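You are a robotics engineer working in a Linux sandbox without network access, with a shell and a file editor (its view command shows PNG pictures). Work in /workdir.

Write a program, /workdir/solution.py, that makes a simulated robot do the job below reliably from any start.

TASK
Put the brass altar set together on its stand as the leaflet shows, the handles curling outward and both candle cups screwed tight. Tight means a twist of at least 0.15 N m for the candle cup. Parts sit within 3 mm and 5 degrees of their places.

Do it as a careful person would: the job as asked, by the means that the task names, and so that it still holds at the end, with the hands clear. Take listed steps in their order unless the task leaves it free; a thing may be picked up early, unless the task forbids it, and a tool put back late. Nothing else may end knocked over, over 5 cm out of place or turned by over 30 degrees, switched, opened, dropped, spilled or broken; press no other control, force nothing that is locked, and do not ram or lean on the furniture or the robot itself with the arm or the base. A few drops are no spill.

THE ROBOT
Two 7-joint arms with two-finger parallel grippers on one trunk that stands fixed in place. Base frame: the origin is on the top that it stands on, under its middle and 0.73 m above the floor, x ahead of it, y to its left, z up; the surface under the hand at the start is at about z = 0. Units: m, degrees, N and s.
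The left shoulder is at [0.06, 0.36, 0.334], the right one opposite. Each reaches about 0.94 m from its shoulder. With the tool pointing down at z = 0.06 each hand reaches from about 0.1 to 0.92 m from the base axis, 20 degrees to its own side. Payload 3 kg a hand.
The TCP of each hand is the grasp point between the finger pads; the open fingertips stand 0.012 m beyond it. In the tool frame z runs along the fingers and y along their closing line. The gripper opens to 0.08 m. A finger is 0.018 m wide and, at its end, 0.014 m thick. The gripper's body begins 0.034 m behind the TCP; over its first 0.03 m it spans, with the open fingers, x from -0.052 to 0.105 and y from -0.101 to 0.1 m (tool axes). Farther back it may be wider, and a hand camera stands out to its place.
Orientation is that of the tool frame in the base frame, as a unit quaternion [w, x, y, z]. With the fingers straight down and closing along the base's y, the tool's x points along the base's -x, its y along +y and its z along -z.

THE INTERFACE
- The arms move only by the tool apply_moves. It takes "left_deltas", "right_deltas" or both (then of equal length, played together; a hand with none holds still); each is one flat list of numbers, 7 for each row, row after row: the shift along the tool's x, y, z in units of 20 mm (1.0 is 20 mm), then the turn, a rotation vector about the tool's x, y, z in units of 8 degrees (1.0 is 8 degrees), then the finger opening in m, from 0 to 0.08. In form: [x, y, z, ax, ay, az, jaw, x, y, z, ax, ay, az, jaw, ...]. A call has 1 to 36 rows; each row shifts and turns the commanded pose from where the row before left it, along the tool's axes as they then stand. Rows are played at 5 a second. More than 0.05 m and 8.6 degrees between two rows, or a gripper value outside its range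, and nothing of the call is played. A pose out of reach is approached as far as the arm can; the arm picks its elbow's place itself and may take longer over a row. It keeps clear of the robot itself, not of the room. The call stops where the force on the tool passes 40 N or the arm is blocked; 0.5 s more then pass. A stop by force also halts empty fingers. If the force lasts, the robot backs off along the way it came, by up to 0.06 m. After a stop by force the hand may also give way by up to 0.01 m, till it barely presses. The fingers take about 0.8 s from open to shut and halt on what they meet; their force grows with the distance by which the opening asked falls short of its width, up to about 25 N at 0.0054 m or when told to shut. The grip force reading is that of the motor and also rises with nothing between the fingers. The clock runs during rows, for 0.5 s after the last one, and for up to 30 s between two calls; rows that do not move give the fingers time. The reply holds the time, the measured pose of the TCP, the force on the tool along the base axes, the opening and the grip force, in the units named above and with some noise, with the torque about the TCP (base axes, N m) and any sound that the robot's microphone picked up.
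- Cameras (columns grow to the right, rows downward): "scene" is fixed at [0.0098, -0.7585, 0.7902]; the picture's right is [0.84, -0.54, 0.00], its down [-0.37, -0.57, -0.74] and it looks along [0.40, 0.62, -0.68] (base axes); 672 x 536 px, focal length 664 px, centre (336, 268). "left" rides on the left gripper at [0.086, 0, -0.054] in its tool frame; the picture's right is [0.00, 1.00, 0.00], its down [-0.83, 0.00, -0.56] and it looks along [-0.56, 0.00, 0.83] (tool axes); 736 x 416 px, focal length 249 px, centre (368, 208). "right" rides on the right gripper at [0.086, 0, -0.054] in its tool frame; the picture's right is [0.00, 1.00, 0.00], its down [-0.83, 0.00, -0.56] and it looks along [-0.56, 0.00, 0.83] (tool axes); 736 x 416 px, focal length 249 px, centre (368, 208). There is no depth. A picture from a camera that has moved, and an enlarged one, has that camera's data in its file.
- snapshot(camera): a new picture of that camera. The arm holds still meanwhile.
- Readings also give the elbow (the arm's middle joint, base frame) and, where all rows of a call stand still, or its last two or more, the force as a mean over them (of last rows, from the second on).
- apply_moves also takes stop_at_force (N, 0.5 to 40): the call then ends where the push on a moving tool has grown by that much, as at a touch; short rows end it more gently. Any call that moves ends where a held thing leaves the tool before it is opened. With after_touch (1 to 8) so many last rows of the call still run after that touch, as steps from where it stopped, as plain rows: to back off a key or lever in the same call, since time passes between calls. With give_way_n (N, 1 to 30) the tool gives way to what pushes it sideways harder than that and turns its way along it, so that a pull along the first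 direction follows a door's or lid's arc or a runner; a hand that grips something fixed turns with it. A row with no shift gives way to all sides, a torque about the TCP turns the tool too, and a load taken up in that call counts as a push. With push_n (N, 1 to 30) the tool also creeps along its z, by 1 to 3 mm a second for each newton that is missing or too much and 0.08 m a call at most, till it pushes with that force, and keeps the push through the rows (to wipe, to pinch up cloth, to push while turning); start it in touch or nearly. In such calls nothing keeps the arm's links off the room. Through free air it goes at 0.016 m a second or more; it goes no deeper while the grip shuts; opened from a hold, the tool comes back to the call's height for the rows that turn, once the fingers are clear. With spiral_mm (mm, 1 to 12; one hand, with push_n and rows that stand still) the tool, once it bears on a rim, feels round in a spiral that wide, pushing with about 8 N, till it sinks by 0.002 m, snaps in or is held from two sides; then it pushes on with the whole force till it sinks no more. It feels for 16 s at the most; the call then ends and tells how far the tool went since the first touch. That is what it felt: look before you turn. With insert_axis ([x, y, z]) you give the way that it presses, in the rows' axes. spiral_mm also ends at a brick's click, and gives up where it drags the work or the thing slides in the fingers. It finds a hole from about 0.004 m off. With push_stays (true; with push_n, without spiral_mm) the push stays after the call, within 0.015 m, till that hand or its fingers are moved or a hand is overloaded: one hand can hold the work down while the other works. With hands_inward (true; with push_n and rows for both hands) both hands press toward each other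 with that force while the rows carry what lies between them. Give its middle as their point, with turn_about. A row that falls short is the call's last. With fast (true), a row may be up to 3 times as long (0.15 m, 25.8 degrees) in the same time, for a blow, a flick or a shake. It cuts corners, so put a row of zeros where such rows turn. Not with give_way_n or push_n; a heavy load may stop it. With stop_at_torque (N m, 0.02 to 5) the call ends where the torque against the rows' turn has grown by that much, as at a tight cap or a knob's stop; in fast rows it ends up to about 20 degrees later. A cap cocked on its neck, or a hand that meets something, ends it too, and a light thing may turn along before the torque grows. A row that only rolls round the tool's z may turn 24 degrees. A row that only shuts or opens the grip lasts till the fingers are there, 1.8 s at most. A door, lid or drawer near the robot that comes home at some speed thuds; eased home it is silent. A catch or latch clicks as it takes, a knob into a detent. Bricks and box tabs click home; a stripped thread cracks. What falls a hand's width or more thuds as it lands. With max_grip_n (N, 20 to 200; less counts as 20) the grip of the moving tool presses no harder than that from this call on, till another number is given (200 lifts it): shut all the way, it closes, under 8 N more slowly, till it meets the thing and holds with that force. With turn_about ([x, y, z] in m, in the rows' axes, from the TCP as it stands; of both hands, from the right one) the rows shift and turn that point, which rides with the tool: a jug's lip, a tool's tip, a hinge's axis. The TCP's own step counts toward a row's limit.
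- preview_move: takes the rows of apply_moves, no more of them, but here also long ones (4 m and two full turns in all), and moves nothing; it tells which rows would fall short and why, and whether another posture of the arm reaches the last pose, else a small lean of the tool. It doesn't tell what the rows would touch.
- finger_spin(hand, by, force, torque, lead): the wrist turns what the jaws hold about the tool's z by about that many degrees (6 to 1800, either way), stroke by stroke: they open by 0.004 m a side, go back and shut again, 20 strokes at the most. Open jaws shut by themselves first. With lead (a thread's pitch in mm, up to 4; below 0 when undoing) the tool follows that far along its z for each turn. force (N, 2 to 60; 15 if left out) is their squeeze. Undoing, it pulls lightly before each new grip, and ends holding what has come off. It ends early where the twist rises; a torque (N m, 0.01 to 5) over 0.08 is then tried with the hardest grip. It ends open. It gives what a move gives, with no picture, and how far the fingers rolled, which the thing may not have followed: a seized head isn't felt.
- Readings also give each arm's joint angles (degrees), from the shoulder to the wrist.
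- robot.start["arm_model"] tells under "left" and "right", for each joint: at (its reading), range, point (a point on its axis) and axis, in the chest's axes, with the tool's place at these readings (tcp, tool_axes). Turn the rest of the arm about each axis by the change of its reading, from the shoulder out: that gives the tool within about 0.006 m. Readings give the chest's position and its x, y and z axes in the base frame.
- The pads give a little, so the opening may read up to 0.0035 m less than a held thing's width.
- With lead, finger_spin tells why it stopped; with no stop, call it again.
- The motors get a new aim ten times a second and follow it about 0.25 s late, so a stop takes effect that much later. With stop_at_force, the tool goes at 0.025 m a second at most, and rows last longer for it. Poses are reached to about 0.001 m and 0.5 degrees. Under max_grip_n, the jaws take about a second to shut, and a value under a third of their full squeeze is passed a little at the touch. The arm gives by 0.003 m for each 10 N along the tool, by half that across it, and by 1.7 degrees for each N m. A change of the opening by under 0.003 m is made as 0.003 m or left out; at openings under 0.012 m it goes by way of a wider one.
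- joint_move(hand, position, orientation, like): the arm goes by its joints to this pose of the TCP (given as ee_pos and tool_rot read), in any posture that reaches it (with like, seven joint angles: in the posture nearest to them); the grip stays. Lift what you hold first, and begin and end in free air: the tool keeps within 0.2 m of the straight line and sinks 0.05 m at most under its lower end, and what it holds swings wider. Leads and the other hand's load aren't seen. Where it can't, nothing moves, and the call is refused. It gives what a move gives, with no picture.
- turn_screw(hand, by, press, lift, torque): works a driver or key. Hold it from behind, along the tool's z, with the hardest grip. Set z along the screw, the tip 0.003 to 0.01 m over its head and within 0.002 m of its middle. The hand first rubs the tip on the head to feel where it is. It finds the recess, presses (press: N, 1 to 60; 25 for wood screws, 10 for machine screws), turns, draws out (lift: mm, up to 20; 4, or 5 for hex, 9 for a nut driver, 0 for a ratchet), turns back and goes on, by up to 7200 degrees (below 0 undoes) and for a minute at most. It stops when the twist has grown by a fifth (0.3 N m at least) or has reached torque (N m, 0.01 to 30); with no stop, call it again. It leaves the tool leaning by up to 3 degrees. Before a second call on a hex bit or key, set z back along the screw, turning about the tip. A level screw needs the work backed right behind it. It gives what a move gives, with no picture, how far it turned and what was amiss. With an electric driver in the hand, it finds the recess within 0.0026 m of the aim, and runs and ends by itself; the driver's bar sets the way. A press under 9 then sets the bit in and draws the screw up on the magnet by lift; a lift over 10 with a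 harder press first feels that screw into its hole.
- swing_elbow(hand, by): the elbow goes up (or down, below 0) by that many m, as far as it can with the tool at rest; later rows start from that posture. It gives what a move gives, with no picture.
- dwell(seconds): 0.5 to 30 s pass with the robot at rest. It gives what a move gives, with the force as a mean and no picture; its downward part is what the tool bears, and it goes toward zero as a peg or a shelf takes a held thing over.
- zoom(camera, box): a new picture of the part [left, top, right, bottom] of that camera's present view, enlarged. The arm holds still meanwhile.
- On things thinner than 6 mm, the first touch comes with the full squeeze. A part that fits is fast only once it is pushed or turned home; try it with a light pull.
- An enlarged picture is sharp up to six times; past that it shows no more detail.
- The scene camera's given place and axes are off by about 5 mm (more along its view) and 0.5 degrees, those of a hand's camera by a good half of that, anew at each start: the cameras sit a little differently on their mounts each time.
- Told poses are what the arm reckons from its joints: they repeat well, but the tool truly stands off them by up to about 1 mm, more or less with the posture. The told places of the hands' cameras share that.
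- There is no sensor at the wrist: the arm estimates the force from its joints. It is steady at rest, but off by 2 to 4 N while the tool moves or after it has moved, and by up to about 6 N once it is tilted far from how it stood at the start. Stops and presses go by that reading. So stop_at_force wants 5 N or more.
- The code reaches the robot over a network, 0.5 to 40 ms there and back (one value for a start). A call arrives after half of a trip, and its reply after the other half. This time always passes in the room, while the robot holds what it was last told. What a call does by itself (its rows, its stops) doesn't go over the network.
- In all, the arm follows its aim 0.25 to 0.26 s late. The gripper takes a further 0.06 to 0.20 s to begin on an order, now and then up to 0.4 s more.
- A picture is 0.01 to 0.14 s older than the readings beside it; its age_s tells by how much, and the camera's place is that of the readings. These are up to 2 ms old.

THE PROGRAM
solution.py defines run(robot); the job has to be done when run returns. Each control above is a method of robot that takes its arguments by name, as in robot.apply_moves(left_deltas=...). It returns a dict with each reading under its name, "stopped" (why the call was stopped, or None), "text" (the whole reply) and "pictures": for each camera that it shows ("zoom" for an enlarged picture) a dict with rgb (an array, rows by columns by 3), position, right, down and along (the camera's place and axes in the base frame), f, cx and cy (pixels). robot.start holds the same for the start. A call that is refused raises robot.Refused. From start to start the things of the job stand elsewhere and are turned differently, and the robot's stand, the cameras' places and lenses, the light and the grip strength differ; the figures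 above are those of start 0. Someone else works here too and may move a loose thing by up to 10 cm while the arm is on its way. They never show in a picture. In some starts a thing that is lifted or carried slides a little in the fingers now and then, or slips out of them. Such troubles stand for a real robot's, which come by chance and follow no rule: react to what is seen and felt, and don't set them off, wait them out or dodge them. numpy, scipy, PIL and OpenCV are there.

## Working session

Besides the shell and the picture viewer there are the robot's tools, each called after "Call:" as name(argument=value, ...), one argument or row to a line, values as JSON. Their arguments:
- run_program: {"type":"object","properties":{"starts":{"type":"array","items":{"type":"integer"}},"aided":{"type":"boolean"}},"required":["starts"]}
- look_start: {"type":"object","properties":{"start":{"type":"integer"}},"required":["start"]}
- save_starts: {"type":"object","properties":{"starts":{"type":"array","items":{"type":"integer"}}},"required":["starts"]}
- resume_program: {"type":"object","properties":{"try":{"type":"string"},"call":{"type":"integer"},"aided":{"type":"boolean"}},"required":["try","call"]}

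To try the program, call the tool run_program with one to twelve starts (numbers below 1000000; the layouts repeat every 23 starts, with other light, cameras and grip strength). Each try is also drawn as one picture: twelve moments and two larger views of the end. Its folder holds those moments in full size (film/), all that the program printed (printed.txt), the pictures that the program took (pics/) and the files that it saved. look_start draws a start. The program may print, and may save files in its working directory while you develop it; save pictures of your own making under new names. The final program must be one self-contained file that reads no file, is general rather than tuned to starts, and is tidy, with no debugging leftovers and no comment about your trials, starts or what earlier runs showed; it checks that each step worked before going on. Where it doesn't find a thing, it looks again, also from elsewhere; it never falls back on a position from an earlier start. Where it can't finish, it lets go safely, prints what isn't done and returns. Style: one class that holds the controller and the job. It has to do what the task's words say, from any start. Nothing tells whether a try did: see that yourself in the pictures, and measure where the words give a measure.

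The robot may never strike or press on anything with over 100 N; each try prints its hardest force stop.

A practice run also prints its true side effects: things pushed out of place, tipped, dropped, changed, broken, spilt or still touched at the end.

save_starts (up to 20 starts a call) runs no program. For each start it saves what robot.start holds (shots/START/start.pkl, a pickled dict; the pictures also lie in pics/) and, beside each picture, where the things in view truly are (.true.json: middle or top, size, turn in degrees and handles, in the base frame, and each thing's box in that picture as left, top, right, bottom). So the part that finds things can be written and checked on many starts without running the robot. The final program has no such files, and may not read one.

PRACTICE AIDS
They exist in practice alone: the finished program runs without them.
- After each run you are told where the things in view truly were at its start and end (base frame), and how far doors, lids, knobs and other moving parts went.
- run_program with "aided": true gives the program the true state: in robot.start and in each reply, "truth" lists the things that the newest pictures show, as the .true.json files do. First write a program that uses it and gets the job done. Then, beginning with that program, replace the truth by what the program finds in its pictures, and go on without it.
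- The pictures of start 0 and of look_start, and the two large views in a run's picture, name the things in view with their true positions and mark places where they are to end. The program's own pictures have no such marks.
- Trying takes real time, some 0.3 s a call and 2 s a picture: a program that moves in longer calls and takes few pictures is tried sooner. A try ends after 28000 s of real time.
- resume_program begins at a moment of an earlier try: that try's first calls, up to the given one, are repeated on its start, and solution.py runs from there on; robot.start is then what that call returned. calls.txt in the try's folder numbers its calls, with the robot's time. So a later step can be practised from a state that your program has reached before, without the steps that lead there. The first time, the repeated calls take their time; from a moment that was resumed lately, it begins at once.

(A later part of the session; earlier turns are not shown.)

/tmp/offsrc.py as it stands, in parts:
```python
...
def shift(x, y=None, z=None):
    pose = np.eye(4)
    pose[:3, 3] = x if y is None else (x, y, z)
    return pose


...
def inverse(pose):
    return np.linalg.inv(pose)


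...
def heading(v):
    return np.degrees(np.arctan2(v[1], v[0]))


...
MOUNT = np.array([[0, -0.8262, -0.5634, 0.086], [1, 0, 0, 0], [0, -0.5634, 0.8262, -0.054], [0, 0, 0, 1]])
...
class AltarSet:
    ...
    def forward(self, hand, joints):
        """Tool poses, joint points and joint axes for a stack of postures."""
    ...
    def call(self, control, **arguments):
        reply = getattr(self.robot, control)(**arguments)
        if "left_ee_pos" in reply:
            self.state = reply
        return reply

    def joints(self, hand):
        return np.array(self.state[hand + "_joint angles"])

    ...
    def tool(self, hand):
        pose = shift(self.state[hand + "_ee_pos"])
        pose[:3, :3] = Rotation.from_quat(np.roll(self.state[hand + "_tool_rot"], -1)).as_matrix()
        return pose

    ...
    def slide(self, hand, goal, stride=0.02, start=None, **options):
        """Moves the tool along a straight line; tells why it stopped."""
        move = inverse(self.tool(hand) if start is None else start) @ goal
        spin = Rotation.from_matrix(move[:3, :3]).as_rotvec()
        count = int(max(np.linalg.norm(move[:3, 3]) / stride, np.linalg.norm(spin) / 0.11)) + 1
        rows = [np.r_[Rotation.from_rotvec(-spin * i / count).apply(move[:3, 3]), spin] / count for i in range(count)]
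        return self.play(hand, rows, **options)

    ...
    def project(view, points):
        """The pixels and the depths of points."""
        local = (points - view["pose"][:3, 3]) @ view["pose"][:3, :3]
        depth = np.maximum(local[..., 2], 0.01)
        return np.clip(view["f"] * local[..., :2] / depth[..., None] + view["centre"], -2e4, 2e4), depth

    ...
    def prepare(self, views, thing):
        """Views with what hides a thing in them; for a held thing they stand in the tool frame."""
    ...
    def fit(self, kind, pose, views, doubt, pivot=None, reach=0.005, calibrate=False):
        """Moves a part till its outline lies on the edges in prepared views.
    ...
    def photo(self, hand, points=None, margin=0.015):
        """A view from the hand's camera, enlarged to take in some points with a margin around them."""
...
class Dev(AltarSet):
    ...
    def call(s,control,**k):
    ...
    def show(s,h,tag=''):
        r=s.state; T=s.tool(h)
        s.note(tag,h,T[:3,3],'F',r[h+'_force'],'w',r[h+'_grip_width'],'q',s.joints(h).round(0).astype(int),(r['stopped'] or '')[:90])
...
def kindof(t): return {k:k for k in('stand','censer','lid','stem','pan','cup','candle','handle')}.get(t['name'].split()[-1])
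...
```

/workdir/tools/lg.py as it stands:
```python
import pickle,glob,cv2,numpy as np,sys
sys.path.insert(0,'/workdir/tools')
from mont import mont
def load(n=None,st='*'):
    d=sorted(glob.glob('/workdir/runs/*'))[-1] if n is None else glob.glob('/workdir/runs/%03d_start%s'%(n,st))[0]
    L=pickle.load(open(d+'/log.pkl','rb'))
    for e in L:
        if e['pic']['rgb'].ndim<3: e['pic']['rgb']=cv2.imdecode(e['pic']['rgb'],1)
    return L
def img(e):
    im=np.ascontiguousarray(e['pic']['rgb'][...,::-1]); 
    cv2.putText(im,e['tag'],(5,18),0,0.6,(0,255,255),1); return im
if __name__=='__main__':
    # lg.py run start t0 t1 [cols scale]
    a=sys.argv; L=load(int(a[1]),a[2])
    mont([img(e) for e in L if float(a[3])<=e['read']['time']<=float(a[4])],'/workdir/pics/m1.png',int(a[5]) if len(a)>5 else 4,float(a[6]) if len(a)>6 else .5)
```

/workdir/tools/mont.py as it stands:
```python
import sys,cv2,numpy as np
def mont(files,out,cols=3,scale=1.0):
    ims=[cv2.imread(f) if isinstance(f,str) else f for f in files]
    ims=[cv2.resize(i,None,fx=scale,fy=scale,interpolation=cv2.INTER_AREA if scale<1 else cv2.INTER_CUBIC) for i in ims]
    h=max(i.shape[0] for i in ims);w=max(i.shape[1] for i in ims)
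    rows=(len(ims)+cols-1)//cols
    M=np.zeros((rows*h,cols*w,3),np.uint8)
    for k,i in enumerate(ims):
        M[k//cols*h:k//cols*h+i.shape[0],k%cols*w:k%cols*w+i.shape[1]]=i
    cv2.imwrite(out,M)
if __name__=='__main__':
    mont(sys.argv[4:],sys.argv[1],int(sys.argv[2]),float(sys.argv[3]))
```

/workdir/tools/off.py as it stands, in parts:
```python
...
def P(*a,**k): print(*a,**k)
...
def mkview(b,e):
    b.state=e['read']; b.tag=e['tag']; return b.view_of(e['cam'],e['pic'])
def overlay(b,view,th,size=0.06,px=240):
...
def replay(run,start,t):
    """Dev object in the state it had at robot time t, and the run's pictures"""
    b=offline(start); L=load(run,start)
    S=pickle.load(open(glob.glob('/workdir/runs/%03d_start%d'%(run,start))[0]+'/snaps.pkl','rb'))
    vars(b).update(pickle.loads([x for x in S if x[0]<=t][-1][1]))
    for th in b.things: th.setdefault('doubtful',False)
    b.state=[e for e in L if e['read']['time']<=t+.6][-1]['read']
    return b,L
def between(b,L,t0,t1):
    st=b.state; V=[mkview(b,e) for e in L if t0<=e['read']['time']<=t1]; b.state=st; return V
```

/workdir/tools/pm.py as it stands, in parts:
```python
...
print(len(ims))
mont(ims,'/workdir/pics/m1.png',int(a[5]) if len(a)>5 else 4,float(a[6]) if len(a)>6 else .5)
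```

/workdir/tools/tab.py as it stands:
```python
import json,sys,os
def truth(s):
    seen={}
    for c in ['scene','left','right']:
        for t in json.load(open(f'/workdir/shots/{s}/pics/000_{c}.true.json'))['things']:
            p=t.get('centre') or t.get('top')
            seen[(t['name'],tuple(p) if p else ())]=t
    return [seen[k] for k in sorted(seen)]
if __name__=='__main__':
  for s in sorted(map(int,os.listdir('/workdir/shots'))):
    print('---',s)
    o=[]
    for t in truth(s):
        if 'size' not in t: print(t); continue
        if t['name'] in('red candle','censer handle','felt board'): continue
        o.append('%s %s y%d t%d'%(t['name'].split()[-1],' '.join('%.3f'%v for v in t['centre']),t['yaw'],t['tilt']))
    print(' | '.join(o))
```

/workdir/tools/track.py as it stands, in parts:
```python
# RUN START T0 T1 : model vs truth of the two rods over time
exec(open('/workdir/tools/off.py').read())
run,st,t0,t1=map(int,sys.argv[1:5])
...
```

```bash
cd /workdir && cat > /tmp/t9.py <<'E'
exec(open('/workdir/tools/off.py').read())
np.set_printoptions(precision=2,suppress=True,linewidth=160)
b,L=replay(41,113,44); b.note=lambda *a:0
P([ (t['centre'],t['yaw']) for t in L[5]['truth'] if 'stand' in t['name']])
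allv=between(b,L,27,45.5); V=allv[1::2]; P(len(V))
pr=b.prepare(V,b.stand)
def rep(tag,vs,pose=b.stand['pose']):
    f=b.fit('stand',pose,vs,(0.01,0.01,0.003,.3,.3,3),reach=.006,calibrate=True); M=f['mount']
    P(tag,'%.2f'%f['match'],f['count'],f['pose'][:3,3]*1000,'%.2f'%heading(f['pose'][:3,0]),M[:3,3]*1000,Rotation.from_matrix(M[:3,:3]).as_rotvec(degrees=True)); return f
f=rep('all',pr)
for i in range(5): rep('without %d'%i,pr[:i]+pr[i+1:])
for i in range(5):
    g=b.fit('stand',b.stand['pose'],[pr[i]],(0.01,0.01,0.01,.01,.01,3),reach=.01); g=b.fit('stand',g['pose'],[pr[i]],(0.01,0.01,0.01,.01,.01,3),reach=.004)
    P('single',i,'%.2f'%g['match'],g['count'],g['pose'][:3,3]*1000,'%.2f'%heading(g['pose'][:3,0]))
ims=[overlay(b,dict(v,pose=v['pose']@f['mount']),b.stand.update(pose=f['pose']) or b.stand,.18,520) for v in V]
mont(ims,'/workdir/pics/m1.png',3,1)
E
python3 /tmp/t9.py
```

```text
[([0.335, 0.145, 0.085], -90.0)]
5
all 0.82 1690 [333.47 145.59  11.62] -0.12 [ 0.16  5.57 -2.07] [ 1.67 -0.06  0.15]
without 0 0.70 1336 [333.28 145.45  11.3 ] -0.11 [ 0.39  3.25 -1.55] [ 1.21 -0.12  0.18]
without 1 0.67 1288 [333.28 145.44  10.68] -0.10 [ 0.22  1.23 -0.9 ] [ 0.87 -0.1   0.18]
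without 2 0.77 1202 [333.3  145.66  11.43] 0.07 [ 0.16  5.24 -1.75] [ 1.62 -0.07 -0.04]
without 3 0.87 1465 [333.38 145.86  11.71] -0.15 [ 0.07  5.81 -2.22] [ 1.74 -0.    0.17]
without 4 0.87 1442 [333.61 145.32  11.68] -0.11 [-0.01  6.08 -2.16] [ 1.75 -0.08  0.14]
single 0 0.66 344 [336.53 145.86   9.74] 0.04
single 1 0.56 390 [335.43 145.99   9.08] 0.13
single 2 0.50 482 [334.77 145.65  12.57] 0.29
single 3 0.67 218 [332.55 148.94  11.39] 0.51
single 4 0.65 247 [331.17 142.19  11.22] -0.65
```

View /workdir/pics/m1.png

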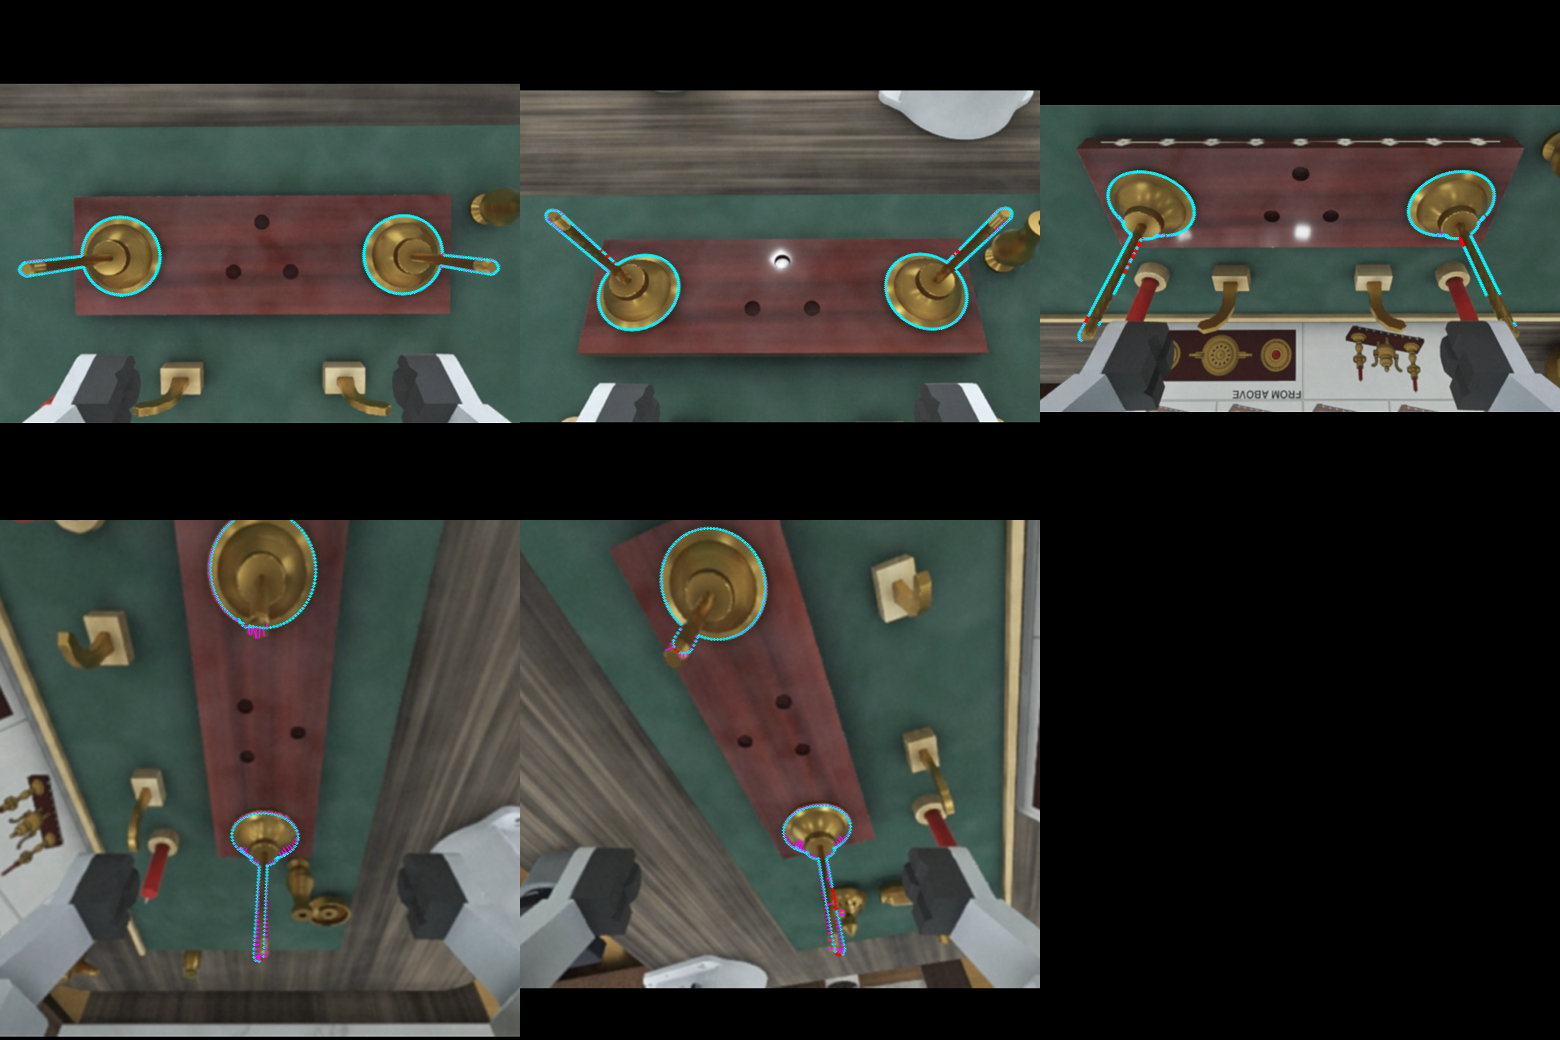

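```bash
cd /workdir && cat > /tmp/t10.py <<'E'
exec(open('/workdir/tools/off.py').read())
np.set_printoptions(precision=2,suppress=True,linewidth=160)
ims=[]
for run,start in ((41,113),(41,103),(41,104),(41,106)):
    b,L=replay(run,start,150); b.note=lambda *a:0
    e=[e for e in L if e['cam']=='right'][0]; v=mkview(b,e)
    D=inverse(MOUNT)@b.mount['right']; P(start,D[:3,3]*1000,Rotation.from_matrix(D[:3,:3]).as_rotvec(degrees=True),v['f'],v['centre'], b.state['right_grip_width'])
    im=np.ascontiguousarray(e['pic']['rgb'][...,::-1]); k=3
    im=cv2.resize(im,None,fx=k,fy=k,interpolation=cv2.INTER_CUBIC)
    pts=np.array([(x,s*y,z) for x in(-.009,.009) for s in(-1,1) for y in(.04,.054) for z in(.012,)]+[(0.023,y,-.033) for y in np.linspace(-.06,.06,9)])
    for M,c in((MOUNT,(0,0,255)),(b.mount['right'],(0,255,255))):
        uv,_=b.project(dict(v,pose=M),pts)
        for q in uv: cv2.circle(im,((q+.5)*k-.5).round().astype(int).tolist(),3,c,-1)
    ims.append(im[200*k:,170*k:566*k])
mont(ims,'/workdir/pics/m1.png',2,.7)
E
python3 /tmp/t10.py
```

```text
113 [ 0.16  5.52 -2.02] [ 1.68 -0.05  0.14] 248.8 [367.5 207.5] 0.0799
103 [-0.26 -4.49 -2.95] [0.15 0.15 0.13] 248.8 [367.5 207.5] 0.0801
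104 [ 2.95  2.38 -5.05] [ 0.17 -0.41  0.25] 248.8 [367.5 207.5] 0.08
106 [-0.04  0.21  6.64] [-0.03 -0.17 -0.16] 248.8 [367.5 207.5] 0.08
```

View /workdir/pics/m1.png

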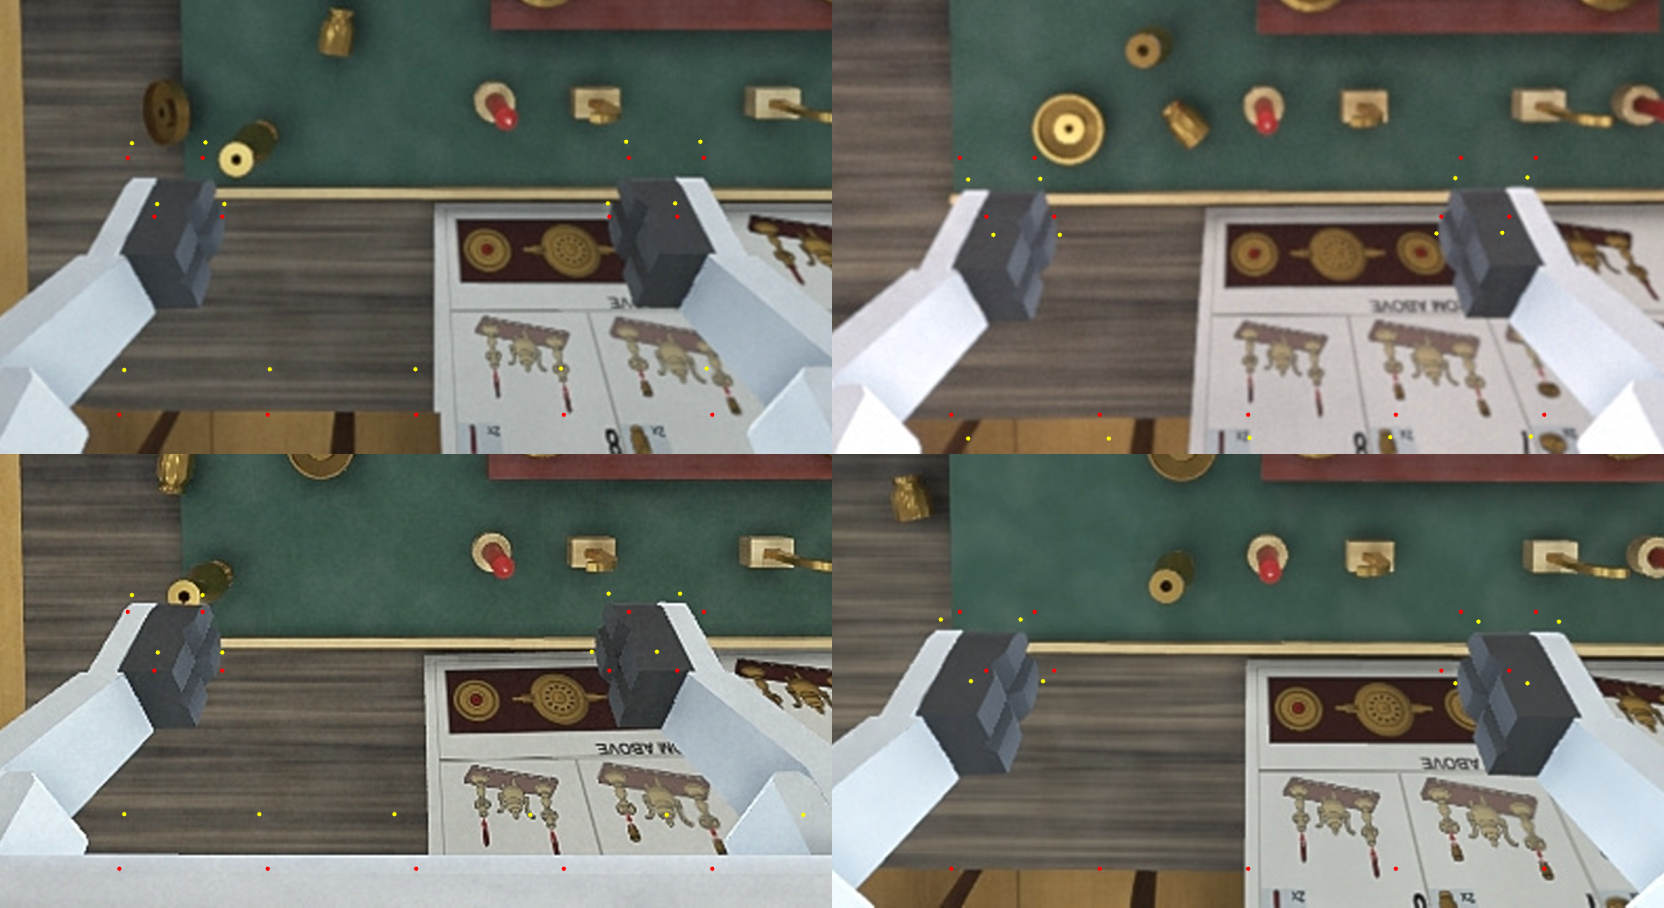

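```bash
cd /workdir && cat > /tmp/t9.py <<'E'
exec(open('/workdir/tools/off.py').read())
np.set_printoptions(precision=2,suppress=True,linewidth=160)
b,L=replay(41,113,44); b.note=lambda *a:0
P([t for t in L[5]['truth'] if 'stand' in t['name']])
allv=between(b,L,27,45.5); V=allv[1::2]
rv=lambda M:Rotation.from_matrix(M[:3,:3]).as_rotvec(degrees=True)
def rep(tag,vs,pose,tilt):
    f=b.fit('stand',pose,vs,(0.01,0.01,0.003,tilt,tilt,3),reach=.006,calibrate=True); M=f['mount']
    P(tag,'%.2f'%f['match'],f['count'],f['pose'][:3,3]*1000,rv(f['pose']),M[:3,3]*1000,rv(M)); return f
pr=b.prepare(V,b.stand)
rep('right',pr,b.stand['pose'],.3); rep('right free tilt',pr,b.stand['pose'],3)
for i in range(5):
    g=b.fit('stand',shift(.335,.145,.012),[pr[i]],(0.01,0.01,0.01,3,3,3),reach=.006); g=b.fit('stand',g['pose'],[pr[i]],(0.01,0.01,0.01,3,3,3),reach=.002)
    P('single',i,'%.2f'%g['match'],g['count'],g['pose'][:3,3]*1000,rv(g['pose']),'in cam', rv(g['pose'])@pr[i]['pose'][:3,:3])
for e in L:
    if 27<e['read']['time']<96 and e['pic']['f']<250:
        v=mkview(b,e); h=e['cam']; P(e['read']['time'],h,rv(inverse(b.tool(h))@v['tool']),(inverse(b.tool(h))@v['tool'])[:3,3]*1000,b.joints(h), 'model', rv(inverse(b.tool(h))@b.forward(h,b.joints(h))[0][0]))
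b,L=replay(41,113,94); b.note=lambda *a:0
V=[v for v in between(b,L,66,95.4) if v['hand']=='left'][1::2]; P(len(V)); pr=b.prepare(V,b.stand)
rep('left',pr,b.stand['pose'],.3); rep('left free tilt',pr,b.stand['pose'],3)
E
python3 /tmp/t9.py
```

```text
[{'name': 'rosewood stand', 'centre': [0.335, 0.145, 0.085], 'size': [0.33, 0.104, 0.145], 'yaw': -90.0, 'tilt': 0, 'foot_top_z': [0.012, 0.157]}]
right 0.82 1690 [333.47 145.59  11.62] [ 0.11  1.97 -0.12] [ 0.16  5.57 -2.07] [ 1.67 -0.06  0.15]
right free tilt 0.93 1697 [334.9  145.5   11.84] [ 0.08  0.12 -0.11] [ 0.2  -2.33 -2.26] [ 0.06 -0.08  0.14]
single 0 0.98 341 [337.65 145.87   9.78] [0.12 0.04 0.03] in cam [ 0.04  0.13 -0.03]
single 1 0.94 400 [336.57 145.9    8.85] [ 0.21  0.03 -0.01] in cam [ 0.03  0.19 -0.08]
single 2 0.91 485 [338.62 145.57  11.49] [ 0.05 -0.04  0.06] in cam [-0.04  0.07 -0.01]
single 3 0.93 219 [334.84 148.89  11.42] [ 0.04 -0.   -0.01] in cam [-0.04 -0.01  0.01]
single 4 0.88 255 [333.94 142.19  11.76] [0.1  0.11 0.11] in cam [ 0.06 -0.05 -0.16]
27.8 right [0.03 0.17 0.04] [ 0.3   0.07 -0.07] [47.7 25.   4.2 97.3 23.5 79.8 43.3] model [0.01 0.02 0.  ]
30.5 right [-0.08  0.17 -0.05] [ 0.07  0.01 -0.04] [ 36.8  54.1   7.5  59.7  31.7 110.1  42.8] model [-0.05  0.12  0.02]
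35.7 right [-0.02  0.13  0.03] [-0.01 -0.21  0.13] [ 59.4   6.4  12.1 128.6  -9.7  43.6  78.4] model [-0.03  0.05  0.05]
39.9 right [-0.06  0.07 -0.01] [ 0.34 -0.09 -0.  ] [ 46.5   1.9  11.5 132.9   0.   44.7 -32. ] model [-0.04 -0.01  0.  ]
39.9 right [-0.06  0.07  0.  ] [ 0.35 -0.11  0.  ] [ 46.5   1.9  11.5 132.9   0.   44.7 -32. ] model [-0.04 -0.01  0.  ]
45.1 right [0.01 0.03 0.  ] [0.21 0.05 0.05] [  46.8   24.8   18.2  101.2   -9.2   56.1 -181.3] model [-0.01 -0.09 -0.08]
52.2 right [0.02 0.17 0.03] [0.08 0.18 0.17] [ 24.    1.6  -7.3 125.6   9.   83.9  13.4] model [ 0.08  0.05 -0.02]
53.9 right [-0.05  0.2   0.05] [-0.01  0.21 -0.03] [ 25.7 -24.6  -1.8 154.    4.3  61.1  21.6] model [-0.01  0.12  0.  ]
56.6 right [-0.02  0.14  0.13] [ 0.22  0.08 -0.08] [ 13.  -18.6  24.1 151.7   9.6  46.   99.4] model [-0.07  0.01  0.1 ]
65.0 right [0.06 0.07 0.05] [0.49 0.1  0.04] [   9.4  -10.     9.9  144.4    0.4   41.2 -161. ] model [ 0.04  0.02 -0.04]
75.7 left [-0.08  0.09  0.08] [-0.07 -0.    0.11] [ 25.9  -4.5   1.7 136.7  14.7  77.7  20.5] model [-0.06 -0.06  0.05]
81.3 left [ 0.02 -0.03  0.05] [0.48 0.05 0.12] [  33.   -14.2   -1.7  151.3    0.    43.4 -148.5] model [ 0.02 -0.08 -0.03]
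88.7 left [-0.02  0.09  0.02] [ 0.09 -0.13  0.28] [ 33.  -32.9   9.6 164.4  11.8  53.5  33.4] model [ 0.01 -0.05 -0.01]
91.8 left [-0.11  0.11  0.09] [ 0.    0.23 -0.08] [ 51.5  20.6  10.7 114.3 -26.1  99.6 -17.7] model [-0.08 -0.05  0.05]
91.8 left [-0.12  0.1   0.07] [-0.16  0.25 -0.05] [ 51.5  20.6  10.7 114.3 -26.1  99.6 -17.7] model [-0.08 -0.05  0.05]
94.9 left [0.04 0.06 0.03] [0.24 0.02 0.06] [ 51.3 -28.5 -15.1 159.7 -19.2  56.6 -39.7] model [ 0.04 -0.06 -0.05]
94.9 left [0.04 0.07 0.04] [ 0.21  0.09 -0.03] [ 51.3 -28.5 -15.1 159.7 -19.2  56.6 -39.7] model [ 0.04 -0.06 -0.05]
5
left 0.90 1726 [334.8  145.43  11.63] [0.04 0.1  0.03] [-4.98  1.4   1.2 ] [-0.09  0.01  0.17]
left free tilt 0.90 1724 [334.77 145.44  11.63] [0.04 0.14 0.04] [-5.    1.48  1.19] [-0.07  0.01  0.16]
```

```bash
cd /workdir && cat src/20_shapes.py
```

```text
# ---------------------------------------------------------------- the things
# A shape is a list of convex pieces, each given by its corner points. A part's z runs up from its foot.

def lathe(profile, sides, x=0.0, y=0.0):
    """The pieces of a turned body, from its profile of (radius, height) in mm."""
    profile = np.array(profile, float)
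    steps = np.diff(profile, axis=0)
    hollows = 1 + np.flatnonzero(steps[:-1, 0] * steps[1:, 1] < steps[:-1, 1] * steps[1:, 0])
    angles = np.linspace(0, 2 * np.pi, sides, endpoint=False)
    runs = [profile[a:b + 1] for a, b in zip([0, *hollows], [*hollows, len(profile)])]
    return [np.concatenate([np.c_[x + r * np.cos(angles), y + r * np.sin(angles), np.full(sides, z)]
                            for r, z in run]) / 1000 for run in runs if run[-1, 1] > run[0, 1]]


def plate(corners, thickness):
    """A piece from its corners (y, z) and its thickness along x, in mm."""
    return np.array([(x, y, z) for y, z in corners for x in (-thickness / 2, thickness / 2)]) / 1000


def block(xs, ys, zs):
    """A piece from its spans in mm."""
    return np.array([(x, y, z) for x in xs for y in ys for z in zs]) / 1000


ROD_Y, ROD_TOP, COLLAR, PLINTH, BOARD = 0.122, 0.146, 0.052, 0.024, 0.012
EAR_Y, EAR_TOP = 0.046, 0.0793
LEGS = ((14.5, 25.1), (-29, 0), (14.5, -25.1))
PROFILES = {
    "stand": [(33.9, 27.9), (33.9, 28), (27.5, 31), (25, 37), (13.7, 46.5), (13.7, 52), (3.7, 52), (3.7, 143.7),
              (2.5, 146)],
    "censer": [(8, 27), (22, 30), (33.7, 35.5), (42, 49.3), (42, 59.5), (35.3, 73.2), (25.5, 79.3), (25.5, 99.9),
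               (28.1, 99.9), (28.1, 102.9)],
    "leg": [(5.5, 0.2), (5.5, 9), (7.6, 23), (9.5, 36)],
    "lid": [(18.5, 0), (21.3, 2), (21.3, 8), (28, 8), (28, 10.4), (24.3, 17.4), (13.6, 26.2), (4.9, 28.3), (4.9, 31.2),
            (9.5, 35.2), (9.5, 45), (1, 55)],
    "stem": [(13.95, 0), (13.95, 4), (9, 8), (16.8, 21.5), (16.1, 30.5), (9.5, 43), (8.4, 55), (12, 60.1), (12, 66)],
    "pan": [(14, 0), (14, 4.2), (28.05, 8), (28.05, 18)],
    "cup": [(11, 0), (11, 2.9), (9, 6), (14.25, 14.1), (14.25, 36.1)],
    "candle": [(6, 0), (8, 3), (8, 70), (3, 75)],
    "ring": [(15.7, 0), (15.7, 14)],
}
HANDLE_RUNGS = [((-7.6, 13.3), (7.6, 13.3)), ((-6.9, 28.9), (4.5, 29.2)), ((-8.1, 42.7), (3.4, 41.6)),
                ((-3.3, 57.2), (6.4, 51.9)), ((5.5, 66.3), (11.6, 57.1)), ((16.9, 69.3), (18.4, 59.3)),
                ((22.5, 65.6), (20.6, 60.1))]
ROUND = ("lid", "stem", "pan", "cup", "candle")


def build_shapes(sides):
    shapes = {kind: lathe(PROFILES[kind], sides) for kind in ("censer", "ring", *ROUND)}
    shapes["stand"] = [piece for side in (-1, 1) for piece in lathe(PROFILES["stand"], sides, y=side * 1000 * ROD_Y)]
    shapes["censer"] += [piece for x, y in LEGS for piece in lathe(PROFILES["leg"], sides // 2, x, y)]
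    shapes["censer"] += [block((-6.5, 6.5), (side * 36.5, side * 55.5), (59.8, 1000 * EAR_TOP)) for side in (-1, 1)]
    shapes["handle"] = [block((-3, 3), (-5.8, 5.8), (0, 13.3))]
    shapes["handle"] += [plate(a + b, 6) for a, b in zip(HANDLE_RUNGS, HANDLE_RUNGS[1:])]
    shapes["block"] = [block((-12.3, 12.3), (-18.3, 18.3), (-2, 12))]
    shapes["plinth"] = [block((-52, 52), (-165, 165), (0, 1000 * PLINTH))]
    shapes["leaflet"] = [carry(turn(Z, -90), plate([(-105, 0), (100, 0), (70, 275), (45, 275), (-105, 12)], 428))]
    shapes["board"] = [block((-120, 200), (-430, 430), (-1000 * BOARD, 0)), block((189, 200), (-430, 430), (0, 16))]
    shapes["furniture"] = [block((-600, 450), (593, 1200), (-700, 85)), block((-600, 450), (640, 1200), (0, 150)),
                           block((-50, 400), (640, 1200), (0, 290)), block((430, 1000), (-900, 200), (-700, 220))]
    shapes["unknown"] = [block((-150, 600), (-900, 900), (-700, 0))]
    shapes["mast"] = [block((-90, 30), (-60, 60), (0, 1100))]
    return shapes


def build_solid(pieces):
    """The face planes of each piece, the middle and half size of the whole, and points on its skin."""
    hulls = [ConvexHull(piece) for piece in pieces]
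    skin = np.concatenate([hull.points[hull.simplices[:, i]] * t + hull.points[hull.simplices[:, i - 1]] * (1 - t)
                           for hull in hulls for i in range(3) for t in (0, 0.25, 0.5, 0.75)])
    low, high = skin.min(0), skin.max(0)
    bevels = unit([v for v in np.mgrid[-1:2, -1:2, -1:2].reshape(3, -1).T if v.any()])
    planes = [np.unique(np.r_[hull.equations, np.c_[bevels, -(hull.points @ bevels.T).max(0)]].round(6), axis=0)
              for hull in hulls]
    return dict(planes=planes, middle=(low + high) / 2, half=(high - low) / 2,
                skin=skin[np.unique((skin / 0.009).round(), axis=0, return_index=True)[1]])


def outside(kind, points):
    """How far points, given in a thing's frame, lie outside it; near its edges the figure falls a little short."""
    return np.min([(points @ planes[:, :3].T + planes[:, 3]).max(-1) for planes in SOLIDS[kind]["planes"]], 0)


SHAPES = build_shapes(40)
SOLIDS = {kind: build_solid(pieces) for kind, pieces in build_shapes(16).items()}
SCENERY = ("plinth", "leaflet", "board", "furniture", "mast", "unknown")
PARTS = {"censer": 1, "handle": 2, "lid": 1, "stem": 2, "pan": 2, "cup": 2, "candle": 2}
STEPS = [(kind, side) for kind, count in PARTS.items() for side in ((0,) if count == 1 else (1, -1))]
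HOLDERS = {"handle": "block", "candle": "ring", "stand": "plinth"}
WOODEN = tuple(HOLDERS.values())
TABLE, FELT = ((-0.5, -0.58), (0.39, 0.59)), ((-0.12, -0.43), (0.189, 0.43))
FACE = shift(-0.097, 0, 0) @ turn(Y, -60)
RESTING_TILTS = {"censer": (0, 81, 109, 180), "lid": (0, 30, 115), "stem": (0, 90, 180), "pan": (0, 30, 150, 180),
                 "cup": (0, 90, 180), "candle": (0, 70, 90), "handle": (0, 90), "stand": (0,)}
RESTING_ROLLS = {("censer", 109): (-30, 0, 30, 150, 180, 210), ("handle", 90): (-45, 0, 45, 135, 180, 225)}
LAYING_TILTS = {"censer": (0, 109), "lid": (0, 115), "stem": (0, 90), "pan": (0,), "cup": (0, 90, 110), "candle": (90,),
                "handle": (90, -90)}


def attitudes(kind):
    """The ways in which a part may be turned while it rests."""
    headings = {0: [0], 180: [0]} if kind in ROUND else {0: range(-30, 31, 5)} if kind == "stand" else {}
    return [turn(Z, angle) @ turn(Y, tilt) @ turn(Z, roll) for tilt in RESTING_TILTS[kind]
            for roll in RESTING_ROLLS.get((kind, tilt), [0])
            for angle in headings.get(tilt, range(0, 360, 30 if kind == "pan" else 15))]


def lowest(kind, pose):
    return min(carry(pose, piece)[:, 2].min() for piece in SHAPES[kind])


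def tidy(kind, pose):
    """The same pose, made to rest exactly upright or flat where it nearly does; a round part's y is made level."""
    tilt, middle = lean(pose), SOLIDS[kind]["middle"]
    tilt = 0 if tilt < 2.5 else 180 if tilt > 177.5 else tilt
    flat = kind == "handle" and abs(pose[2, 0]) > 0.998
    if kind in ROUND or flat:
        turned = turn(Z, heading(pose[:3, 2]) if 0 < tilt < 180 else 0) @ turn(Y, 90 if flat else tilt)
        turned = turned @ turn(Z, 180 * (flat and pose[2, 0] > 0))
    elif tilt == 0:
        turned = turn(Z, heading(pose[:3, 0]))
    else:
        return pose
    pose = shift(carry(pose, middle[None])[0]) @ turned @ shift(-middle)
    gap = min((level - lowest(kind, pose) for level in (0, BOARD, BOARD + PLINTH)), key=abs)
    rests = flat or kind in ROUND and tilt in (0, 180)
    return shift(0, 0, gap * (rests and abs(gap) < 0.003)) @ pose


# Where each part goes: what it sits on, its height there, how deep it engages, and the parts to aim by.
SEATS = {
    "censer": ("stand", 0.0172, 0.007, ("stand",)),
    "handle": ("censer", 0.066, 0.0133, ("censer",)),
    "lid": ("censer", 0.0947, 0.0085, ("censer",)),
    "stem": ("stand", COLLAR, 0.094, ("stand",)),
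    "pan": ("stand", 0.118, 0.028, ("stand", "stem")),
    "cup": ("stand", 0.1385, 0.0075, ("stand", "pan", "stem")),
    "candle": ("stand", 0.151, 0.019, ("cup", "pan")),
}
CUP_HOME, PITCH, TWIST = 0.134, 1.25, 0.3
UPRIGHT, FLIPPED = np.eye(4), shift(0, 0, 0.016) @ turn(Y, 180)
MOST_BUMPS = 4

# The ways to hold each part: the point between the pads (mm) with the part's slant there, the width (mm), how far
# toward the fingertips that point lies (mm), the hand's headings about the part, its tilts from it, and a cost. Those
# that cost SPARE or more serve where no other does, and those that cost WEAK only to slide a part.
SPARE, WEAK = 2, 5
ALL_ROUND = range(0, 360, 15)
FINE, FINER = (*ALL_ROUND, -7.5, 7.5, 172.5, 187.5), np.arange(0, 360, 7.5)
CUP_TILTS = (0, 15, 30, 40, 50, 60, 75, 90, 105, 120, 130, 140, 150)
SIDEWAYS = (45, 60, 75, 90, 105, 120, 135)
HANDLE_WAISTS = ((0, 10, 0, 14), (-1.8, 35, -5, 12), (-0.6, 48, 17, 11), (5, 58, 44, 11), (13, 63, 74, 11),
                 (19.5, 63.6, 105, 10))
HOLDS = {
    "censer": [((0, 0, 89.7), 0, 51, 3, ALL_ROUND, (0, 10, 20, 60, 70, 80, 90), 0),
               *(((x, y, 6), 0, 12.5, 4, ALL_ROUND, (90, 110, 130, 150), WEAK) for x, y in LEGS)],
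    "lid": [((0, 0, 40), 0, 19, 4, ALL_ROUND, (0, 15, 30, *SIDEWAYS[:-1]), 0),
            ((0, 0, 11), 0, 56, 4, ALL_ROUND, SIDEWAYS, SPARE)],
    "stem": [((0, 0, 62), 0, 24, 4, ALL_ROUND, (0, 15, 30), 0), ((0, 0, 26), 0, 33, 4, FINE, SIDEWAYS, 0.5),
             ((0, 0, 26), 0, 33, 8, FINE, SIDEWAYS, SPARE), ((0, 0, 62), 0, 24, 7, FINE, SIDEWAYS[:4], SPARE + 1),
             ((0, 0, 3), 0, 28, 7, FINE, SIDEWAYS[3:], SPARE + 1),
             *(((0, 0, 33), 90, 66, depth, FINER, (90,), SPARE + depth / 8) for depth in (4, 9, 14))],
    "pan": [((0, 0, 13), 0, 56, 4, ALL_ROUND, (0, 10, 20, 30, 45, 60, 75, 90), 0),
            ((0, 0, 14), 0, 56, 7, ALL_ROUND, (10, 20, 30, 45, 60), SPARE),
            ((0, 0, 11), 0, 56, 7, ALL_ROUND, (150, 160, 170, 180), SPARE),
            ((0, 0, 8), 0, 56, 7, ALL_ROUND, (135, 150, 160), SPARE + 1)],
    "cup": [((0, 0, 26), 0, 28.5, 4, FINE, CUP_TILTS, 0), ((0, 0, 26), 0, 28.5, 8, FINE, CUP_TILTS, SPARE),
            ((0, 0, 18), 0, 28.5, 6, FINE, CUP_TILTS[4:], SPARE), ((0, 0, 33), 0, 28.5, 6, FINE, SIDEWAYS[:5], SPARE),
            ((0, 0, 2), 0, 23, 7, FINE, CUP_TILTS[7:], SPARE + 1),
            *(((0, 0, 18), 90, 36, depth, FINER, (90,), SPARE + depth / 8) for depth in (4, 9, 14))],
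    "candle": [((0, 0, 54), 0, 16, 3, ALL_ROUND, (0, 15, 30), 0), ((0, 0, 48), 0, 16, 7, FINE, SIDEWAYS[:4], 0.3),
               *(((0, 0, z), 0, 16, 8, FINE, SIDEWAYS[1:6], SPARE) for z in (9, 22, 35, 58, 68))],
    "handle": [((0, -1.5, 45), 0, 6, 3, (90, 270), (0, 15, 30, 45, 60, 90), 0),
               ((0, -1.5, 45), 0, 6, 7, (90, 270), (30, *SIDEWAYS[:4]), SPARE),
               ((0, -0.6, 47), 17, 11, 6, (0, 180), (60, 75), SPARE),
               ((0, -3, 40.4), 17, 11, 14.5, (0, 180), (60,), SPARE),
               ((0, -3.4, 39), 17, 11, 17, (0, 180), (45,), SPARE),
               ((0, -1.3, 51.5), 44, 11, 14.5, (0, 180), (60,), SPARE + 1),
               ((0, -2.3, 50.5), 44, 11, 17, (0, 180), (45,), SPARE + 1),
               *(((0, y, z), slant, width, depth, (0, 180), tilts, SPARE + 1) for y, z, slant, width in HANDLE_WAISTS
                 for depth, tilts in ((11, (90,)), (13, (70, 110)), (15.5, (55, 125))))],
}


def end_on(kind, grip):
    """Tells whether the hand's camera looks along the axis of a round part in the fingers, so that no lean shows."""
    return kind in ROUND and abs(unit(MOUNT[:3, 3] - PINCH) @ grip[:3, 2]) > 0.93


def build_grips(kind):
    """Tool poses in the part's frame with their widths, costs, styles and ranks; a style's differ only in heading."""
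    rows = []
    for number, (point, slant, width, depth, angles, tilts, cost) in enumerate(HOLDS[kind]):
        balls = hand_balls(width / 1000 + 0.01)
        for tilt in sorted({*tilts, *(-tilt for tilt in tilts)}):
            for angle in angles:
                turned = turn(Z, angle) @ turn(X, -slant) if kind in ROUND else turn(X, -slant) @ turn(Z, angle)
                tool = shift(np.divide(point, 1000)) @ turned @ turn(Y, tilt) @ DOWN @ shift(0, 0, -depth / 1000)
                if (outside(kind, carry(tool, balls[:, :3])) - balls[:, 3]).min() > -0.001:
                    extra = min(abs(tilt), 90) / 60 + 2 * (kind == "cup" and end_on(kind, inverse(tool)))
                    rows.append((tool, width / 1000, cost + extra, 1000 * number + tilt, cost))
    return dict(zip(("tools", "widths", "costs", "styles", "ranks"), map(np.array, zip(*rows))))


GRIPS = {kind: build_grips(kind) for kind in HOLDS}
STANDOFF = shift(0, 0, -0.07)
```

```bash
cd /workdir && sed -n '975,1000p' runs/040_start113/calls.txt | cut -c1-230; cat dev/e43.py; cat build.sh; cat dev/full.py
```

```text
975 1498.0 s joint_move
976 1500.5 s joint_move
977 1500.5 s snapshot
978 1501.5 s apply_moves
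979 1502.3 s apply_moves
980 1503.1 s apply_moves
981 1504.4 s apply_moves
982 1505.5 s apply_moves
983 1506.8 s apply_moves
984 1512.2 s apply_moves
985 1513.3 s apply_moves
986 1514.5 s apply_moves
987 1515.4 s joint_move
988 1517.0 s joint_move
989 1517.0 s zoom
990 1517.1 s snapshot
991 1518.2 s joint_move
992 1519.2 s apply_moves
993 1520.1 s apply_moves
994 1521.8 s apply_moves
995 1524.1 s joint_move
996 1526.3 s joint_move
997 1528.5 s joint_move
998 1528.5 s zoom
999 1529.8 s joint_move
1000 1530.9 s joint_move
def job(b):
    b.restore(38,105)
    th=b.load['right']
    seat=b.seat('cup',1)
    goal,opening=b.carry_to(th,shift(0.013,0.0105,0)@seat,0.0325,True)
    P('pushed',b.push_home(th,goal))
    b.let_go(th,opening)
    P('seat',b.check_seat(th,1))
    steps=[('cup',1)]
    b.assemble(steps)
    P('left',steps)
    b.visit('left',b.stand['pose'][:3,3]+.1*Z,0,50,.35); b.photo('left')
    b.work_with('right')
#!/bin/bash
cd /workdir
if [ -n "$1" ]; then cat $(ls src/*.py | grep -v 99_) dev/common.py "$@" > solution.py; else cat src/*.py > solution.py; fi
python3 -m py_compile solution.py
def job(b):
    b.run()
    if b.truth:
        b.visit('left',b.stand['pose'][:3,3]+.1*Z,0,50,.35); b.photo('left')
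        P('TRUTH',[(t['name'].split()[-1],t['centre'],t['tilt']) for t in b.truth if kindof(t)])
        b.work_with('right')
```

```bash
cd /workdir && cat > dev/e44.py <<'E'
def job(b):
    h='right'; b.jaw[h]=0.0
    b.show(h,'start')
    P(b.robot.start['text'][-400:])
    b.call('dwell',seconds=.5); b.show(h,'dwell')
    T=b.tool(h)
    st=b.slide(h,shift(0,0,.012)@T,stride=.004,stop_at_force=7); b.show(h,'guarded 7: %s'%st)
    b.call('dwell',seconds=.5); b.show(h,'dwell')
    b.photo(h); P([(t['name'],t['centre'],t['tilt']) for t in b.truth if kindof(t) in('stand','cup')])
    for i in range(6):
        st=b.slide(h,shift(0,0,.003)@b.tool(h),stride=.004); b.show(h,'step')
    b.photo(h); P([(t['name'],t['centre'],t['tilt']) for t in b.truth if kindof(t) in('stand','cup')])
E
./build.sh dev/e44.py
```

```text
(no output)
```

Call:
resume_program(
  try="runs/040_start113",
  call=985,
  aided=true,
)

```text
start 113: the program ran to its end; ended at 1522 s after 14 calls; force stops 0; side effects: altar cup1 is still touched; picture: runs/042_start113/film.png
truly, at the start (base frame, m): brass censer middle [0.628, 0.518, 0.042], turned 111.0 degrees; censer handle middle [0.45, 0.226, 0.049], turned 90.0 degrees; censer handle middle [0.45, 0.063, 0.049], turned -90.0 degrees; censer lid middle [0.326, -0.15, 0.04], turned 167.0 degrees; candlestick stem middle [0.294, 0.353, 0.045], turned -94.0 degrees; drip pan middle [0.25, 0.439, 0.021], turned -120.0 degrees; red candle middle [0.45, 0.305, 0.05], turned -90.0 degrees; candlestick stem middle [0.482, -0.215, 0.045], turned 81.0 degrees; drip pan middle [0.459, -0.293, 0.017], turned 71.0 degrees; red candle middle [0.45, -0.015, 0.05], turned -90.0 degrees; candle cup middle [0.456, 0.603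, 0.018], turned 95.0 degrees; candle cup middle [0.39, -0.147, 0.026], turned 88.0 degrees; altar set leaflet middle [0.64, 0.145, 0.133], turned -90.0 degrees; felt board middle [0.375, 0.145, 0.014], turned -90.0 degrees; rosewood stand middle [0.335, 0.145, 0.085], turned -90.0 degrees
truly, at the end (base frame, m): brass censer middle [0.333, 0.131, 0.088], turned -91.0 degrees; censer handle middle [0.334, 0.185, 0.135], turned 89.0 degrees; censer handle middle [0.332, 0.08, 0.14], turned -90.0 degrees; censer lid middle [0.332, 0.134, 0.159], turned -176.0 degrees; candlestick stem middle [0.334, 0.253, 0.099], turned -125.0 degrees; drip pan middle [0.334, 0.256, 0.14], turned -91.0 degrees; red candle middle [0.45, 0.305, 0.05], turned -90.0 degrees; candlestick stem middle [0.332, 0.009, 0.111], turned 95.0 degrees; drip pan middle [0.332, 0.011, 0.153], turned -78.0 degrees; red candle middle [0.45, -0.015, 0.05], turned -90.0 degrees; candle cup middle [0.334, 0.257, 0.165], turned -94.0 degrees; candle cup middle [0.332, 0.014, 0.181], turned 39.0 degrees; rosewood stand middle [0.333, 0.131, 0.092], turned -91.0 degrees; felt board middle [0.375, 0.145, 0.014], turned -90.0 degrees; altar set leaflet middle [0.64, 0.145, 0.133], turned -90.0 degrees; herb spinner crank middle [0.503, 0.885, 0.248], turned to -0.0 degrees (shut 0.0, open 360.0)
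truly, parts that move: herb spinner crank turns from 0 (shut) to 360 (open) degrees: -0 at the start, -0 to -0 on the way, -0 at the end
```

```bash
cd /workdir && cp final_v2.py solution.py; cut -c1-330 runs/042_start113/out.txt; head -5 runs/042_start113/calls.txt
```

```text
[1513 2] start right [0.333 0.016 0.182] F [0.6, -1.3, -1.8] w 0.0262 q [  49   22    6  111   -4   88 -181] stopped in row 3 (right hand): the force on the tool changed by as much as was asked; the 
.3, 111.0, -4.2, 88.0, -180.9]
right_elbow: [0.1799, -0.207, 0.5962]
right joints allow a turn about the tool's z of: [330.0, -30.0]
chest position: [0.0001, -0.0001, 0.3341]
chest axes: [[1.0, 0.0, 0.0], [0.0, 1.0, 0.0], [0.0, 0.0, 1.0]]
stopped in row 3 (right hand): the force on the tool changed by as much as was asked; the commanded pose now lies on the row's line, as far along as the tool got
[1514 5] dwell right [0.333 0.016 0.182] F [0.5, -1.3, -1.3] w 0.0262 q [  49   22    6  111   -4   88 -181] 
[1515 8] guarded 7: stopped in row 2 (right hand): the force on the tool changed by as much as was asked; the commanded pose now lies on the row's line, as far along as the tool got right [0.332 0.015 0.182] F [-1.5, -1.3, -1.4] w 0.0262 q [  49   22    6  111   -4   88 -181] stopped in row 2 (right hand): the force on the tool 
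[1516 10] dwell right [0.332 0.015 0.182] F [-1.9, -1.3, -1.2] w 0.0262 q [  49   22    6  111   -4   88 -181] 
[('candle cup', [0.335, 0.258, 0.164], 0), ('candle cup', [0.331, 0.014, 0.168], 0), ('rosewood stand', [0.333, 0.136, 0.085], 0)]
[1517 13] step right [0.332 0.015 0.182] F [-1.2, 0.2, -11.6] w 0.0262 q [  49   22    6  111   -4   88 -181] 
[1518 16] step right [0.332 0.016 0.184] F [0.4, 3.4, -19.1] w 0.0262 q [  49   22    6  111   -4   88 -181] 
[1519 19] step right [0.332 0.015 0.186] F [0.7, 2.9, -19.7] w 0.0262 q [  49   22    7  111   -4   89 -181] 
[1519 23] step right [0.331 0.015 0.189] F [1.7, 4.5, -20.6] w 0.0262 q [  49   21    7  111   -4   89 -180] 
[1520 26] step right [0.332 0.015 0.193] F [0.2, 4.2, -20.3] w 0.0262 q [  49   21    7  111   -4   89 -180] 
[1521 28] step right [0.332 0.016 0.196] F [0.1, 2.6, -19.4] w 0.0262 q [  49   21    7  110   -4   90 -180] 
[('candle cup', [0.334, 0.257, 0.165], 3), ('candle cup', [0.332, 0.014, 0.181], 3), ('rosewood stand', [0.333, 0.131, 0.092], 3)]
1 1.0 s apply_moves
2 2.1 s apply_moves
3 4.5 s joint_move
4 6.1 s joint_move
5 8.3 s joint_move
```

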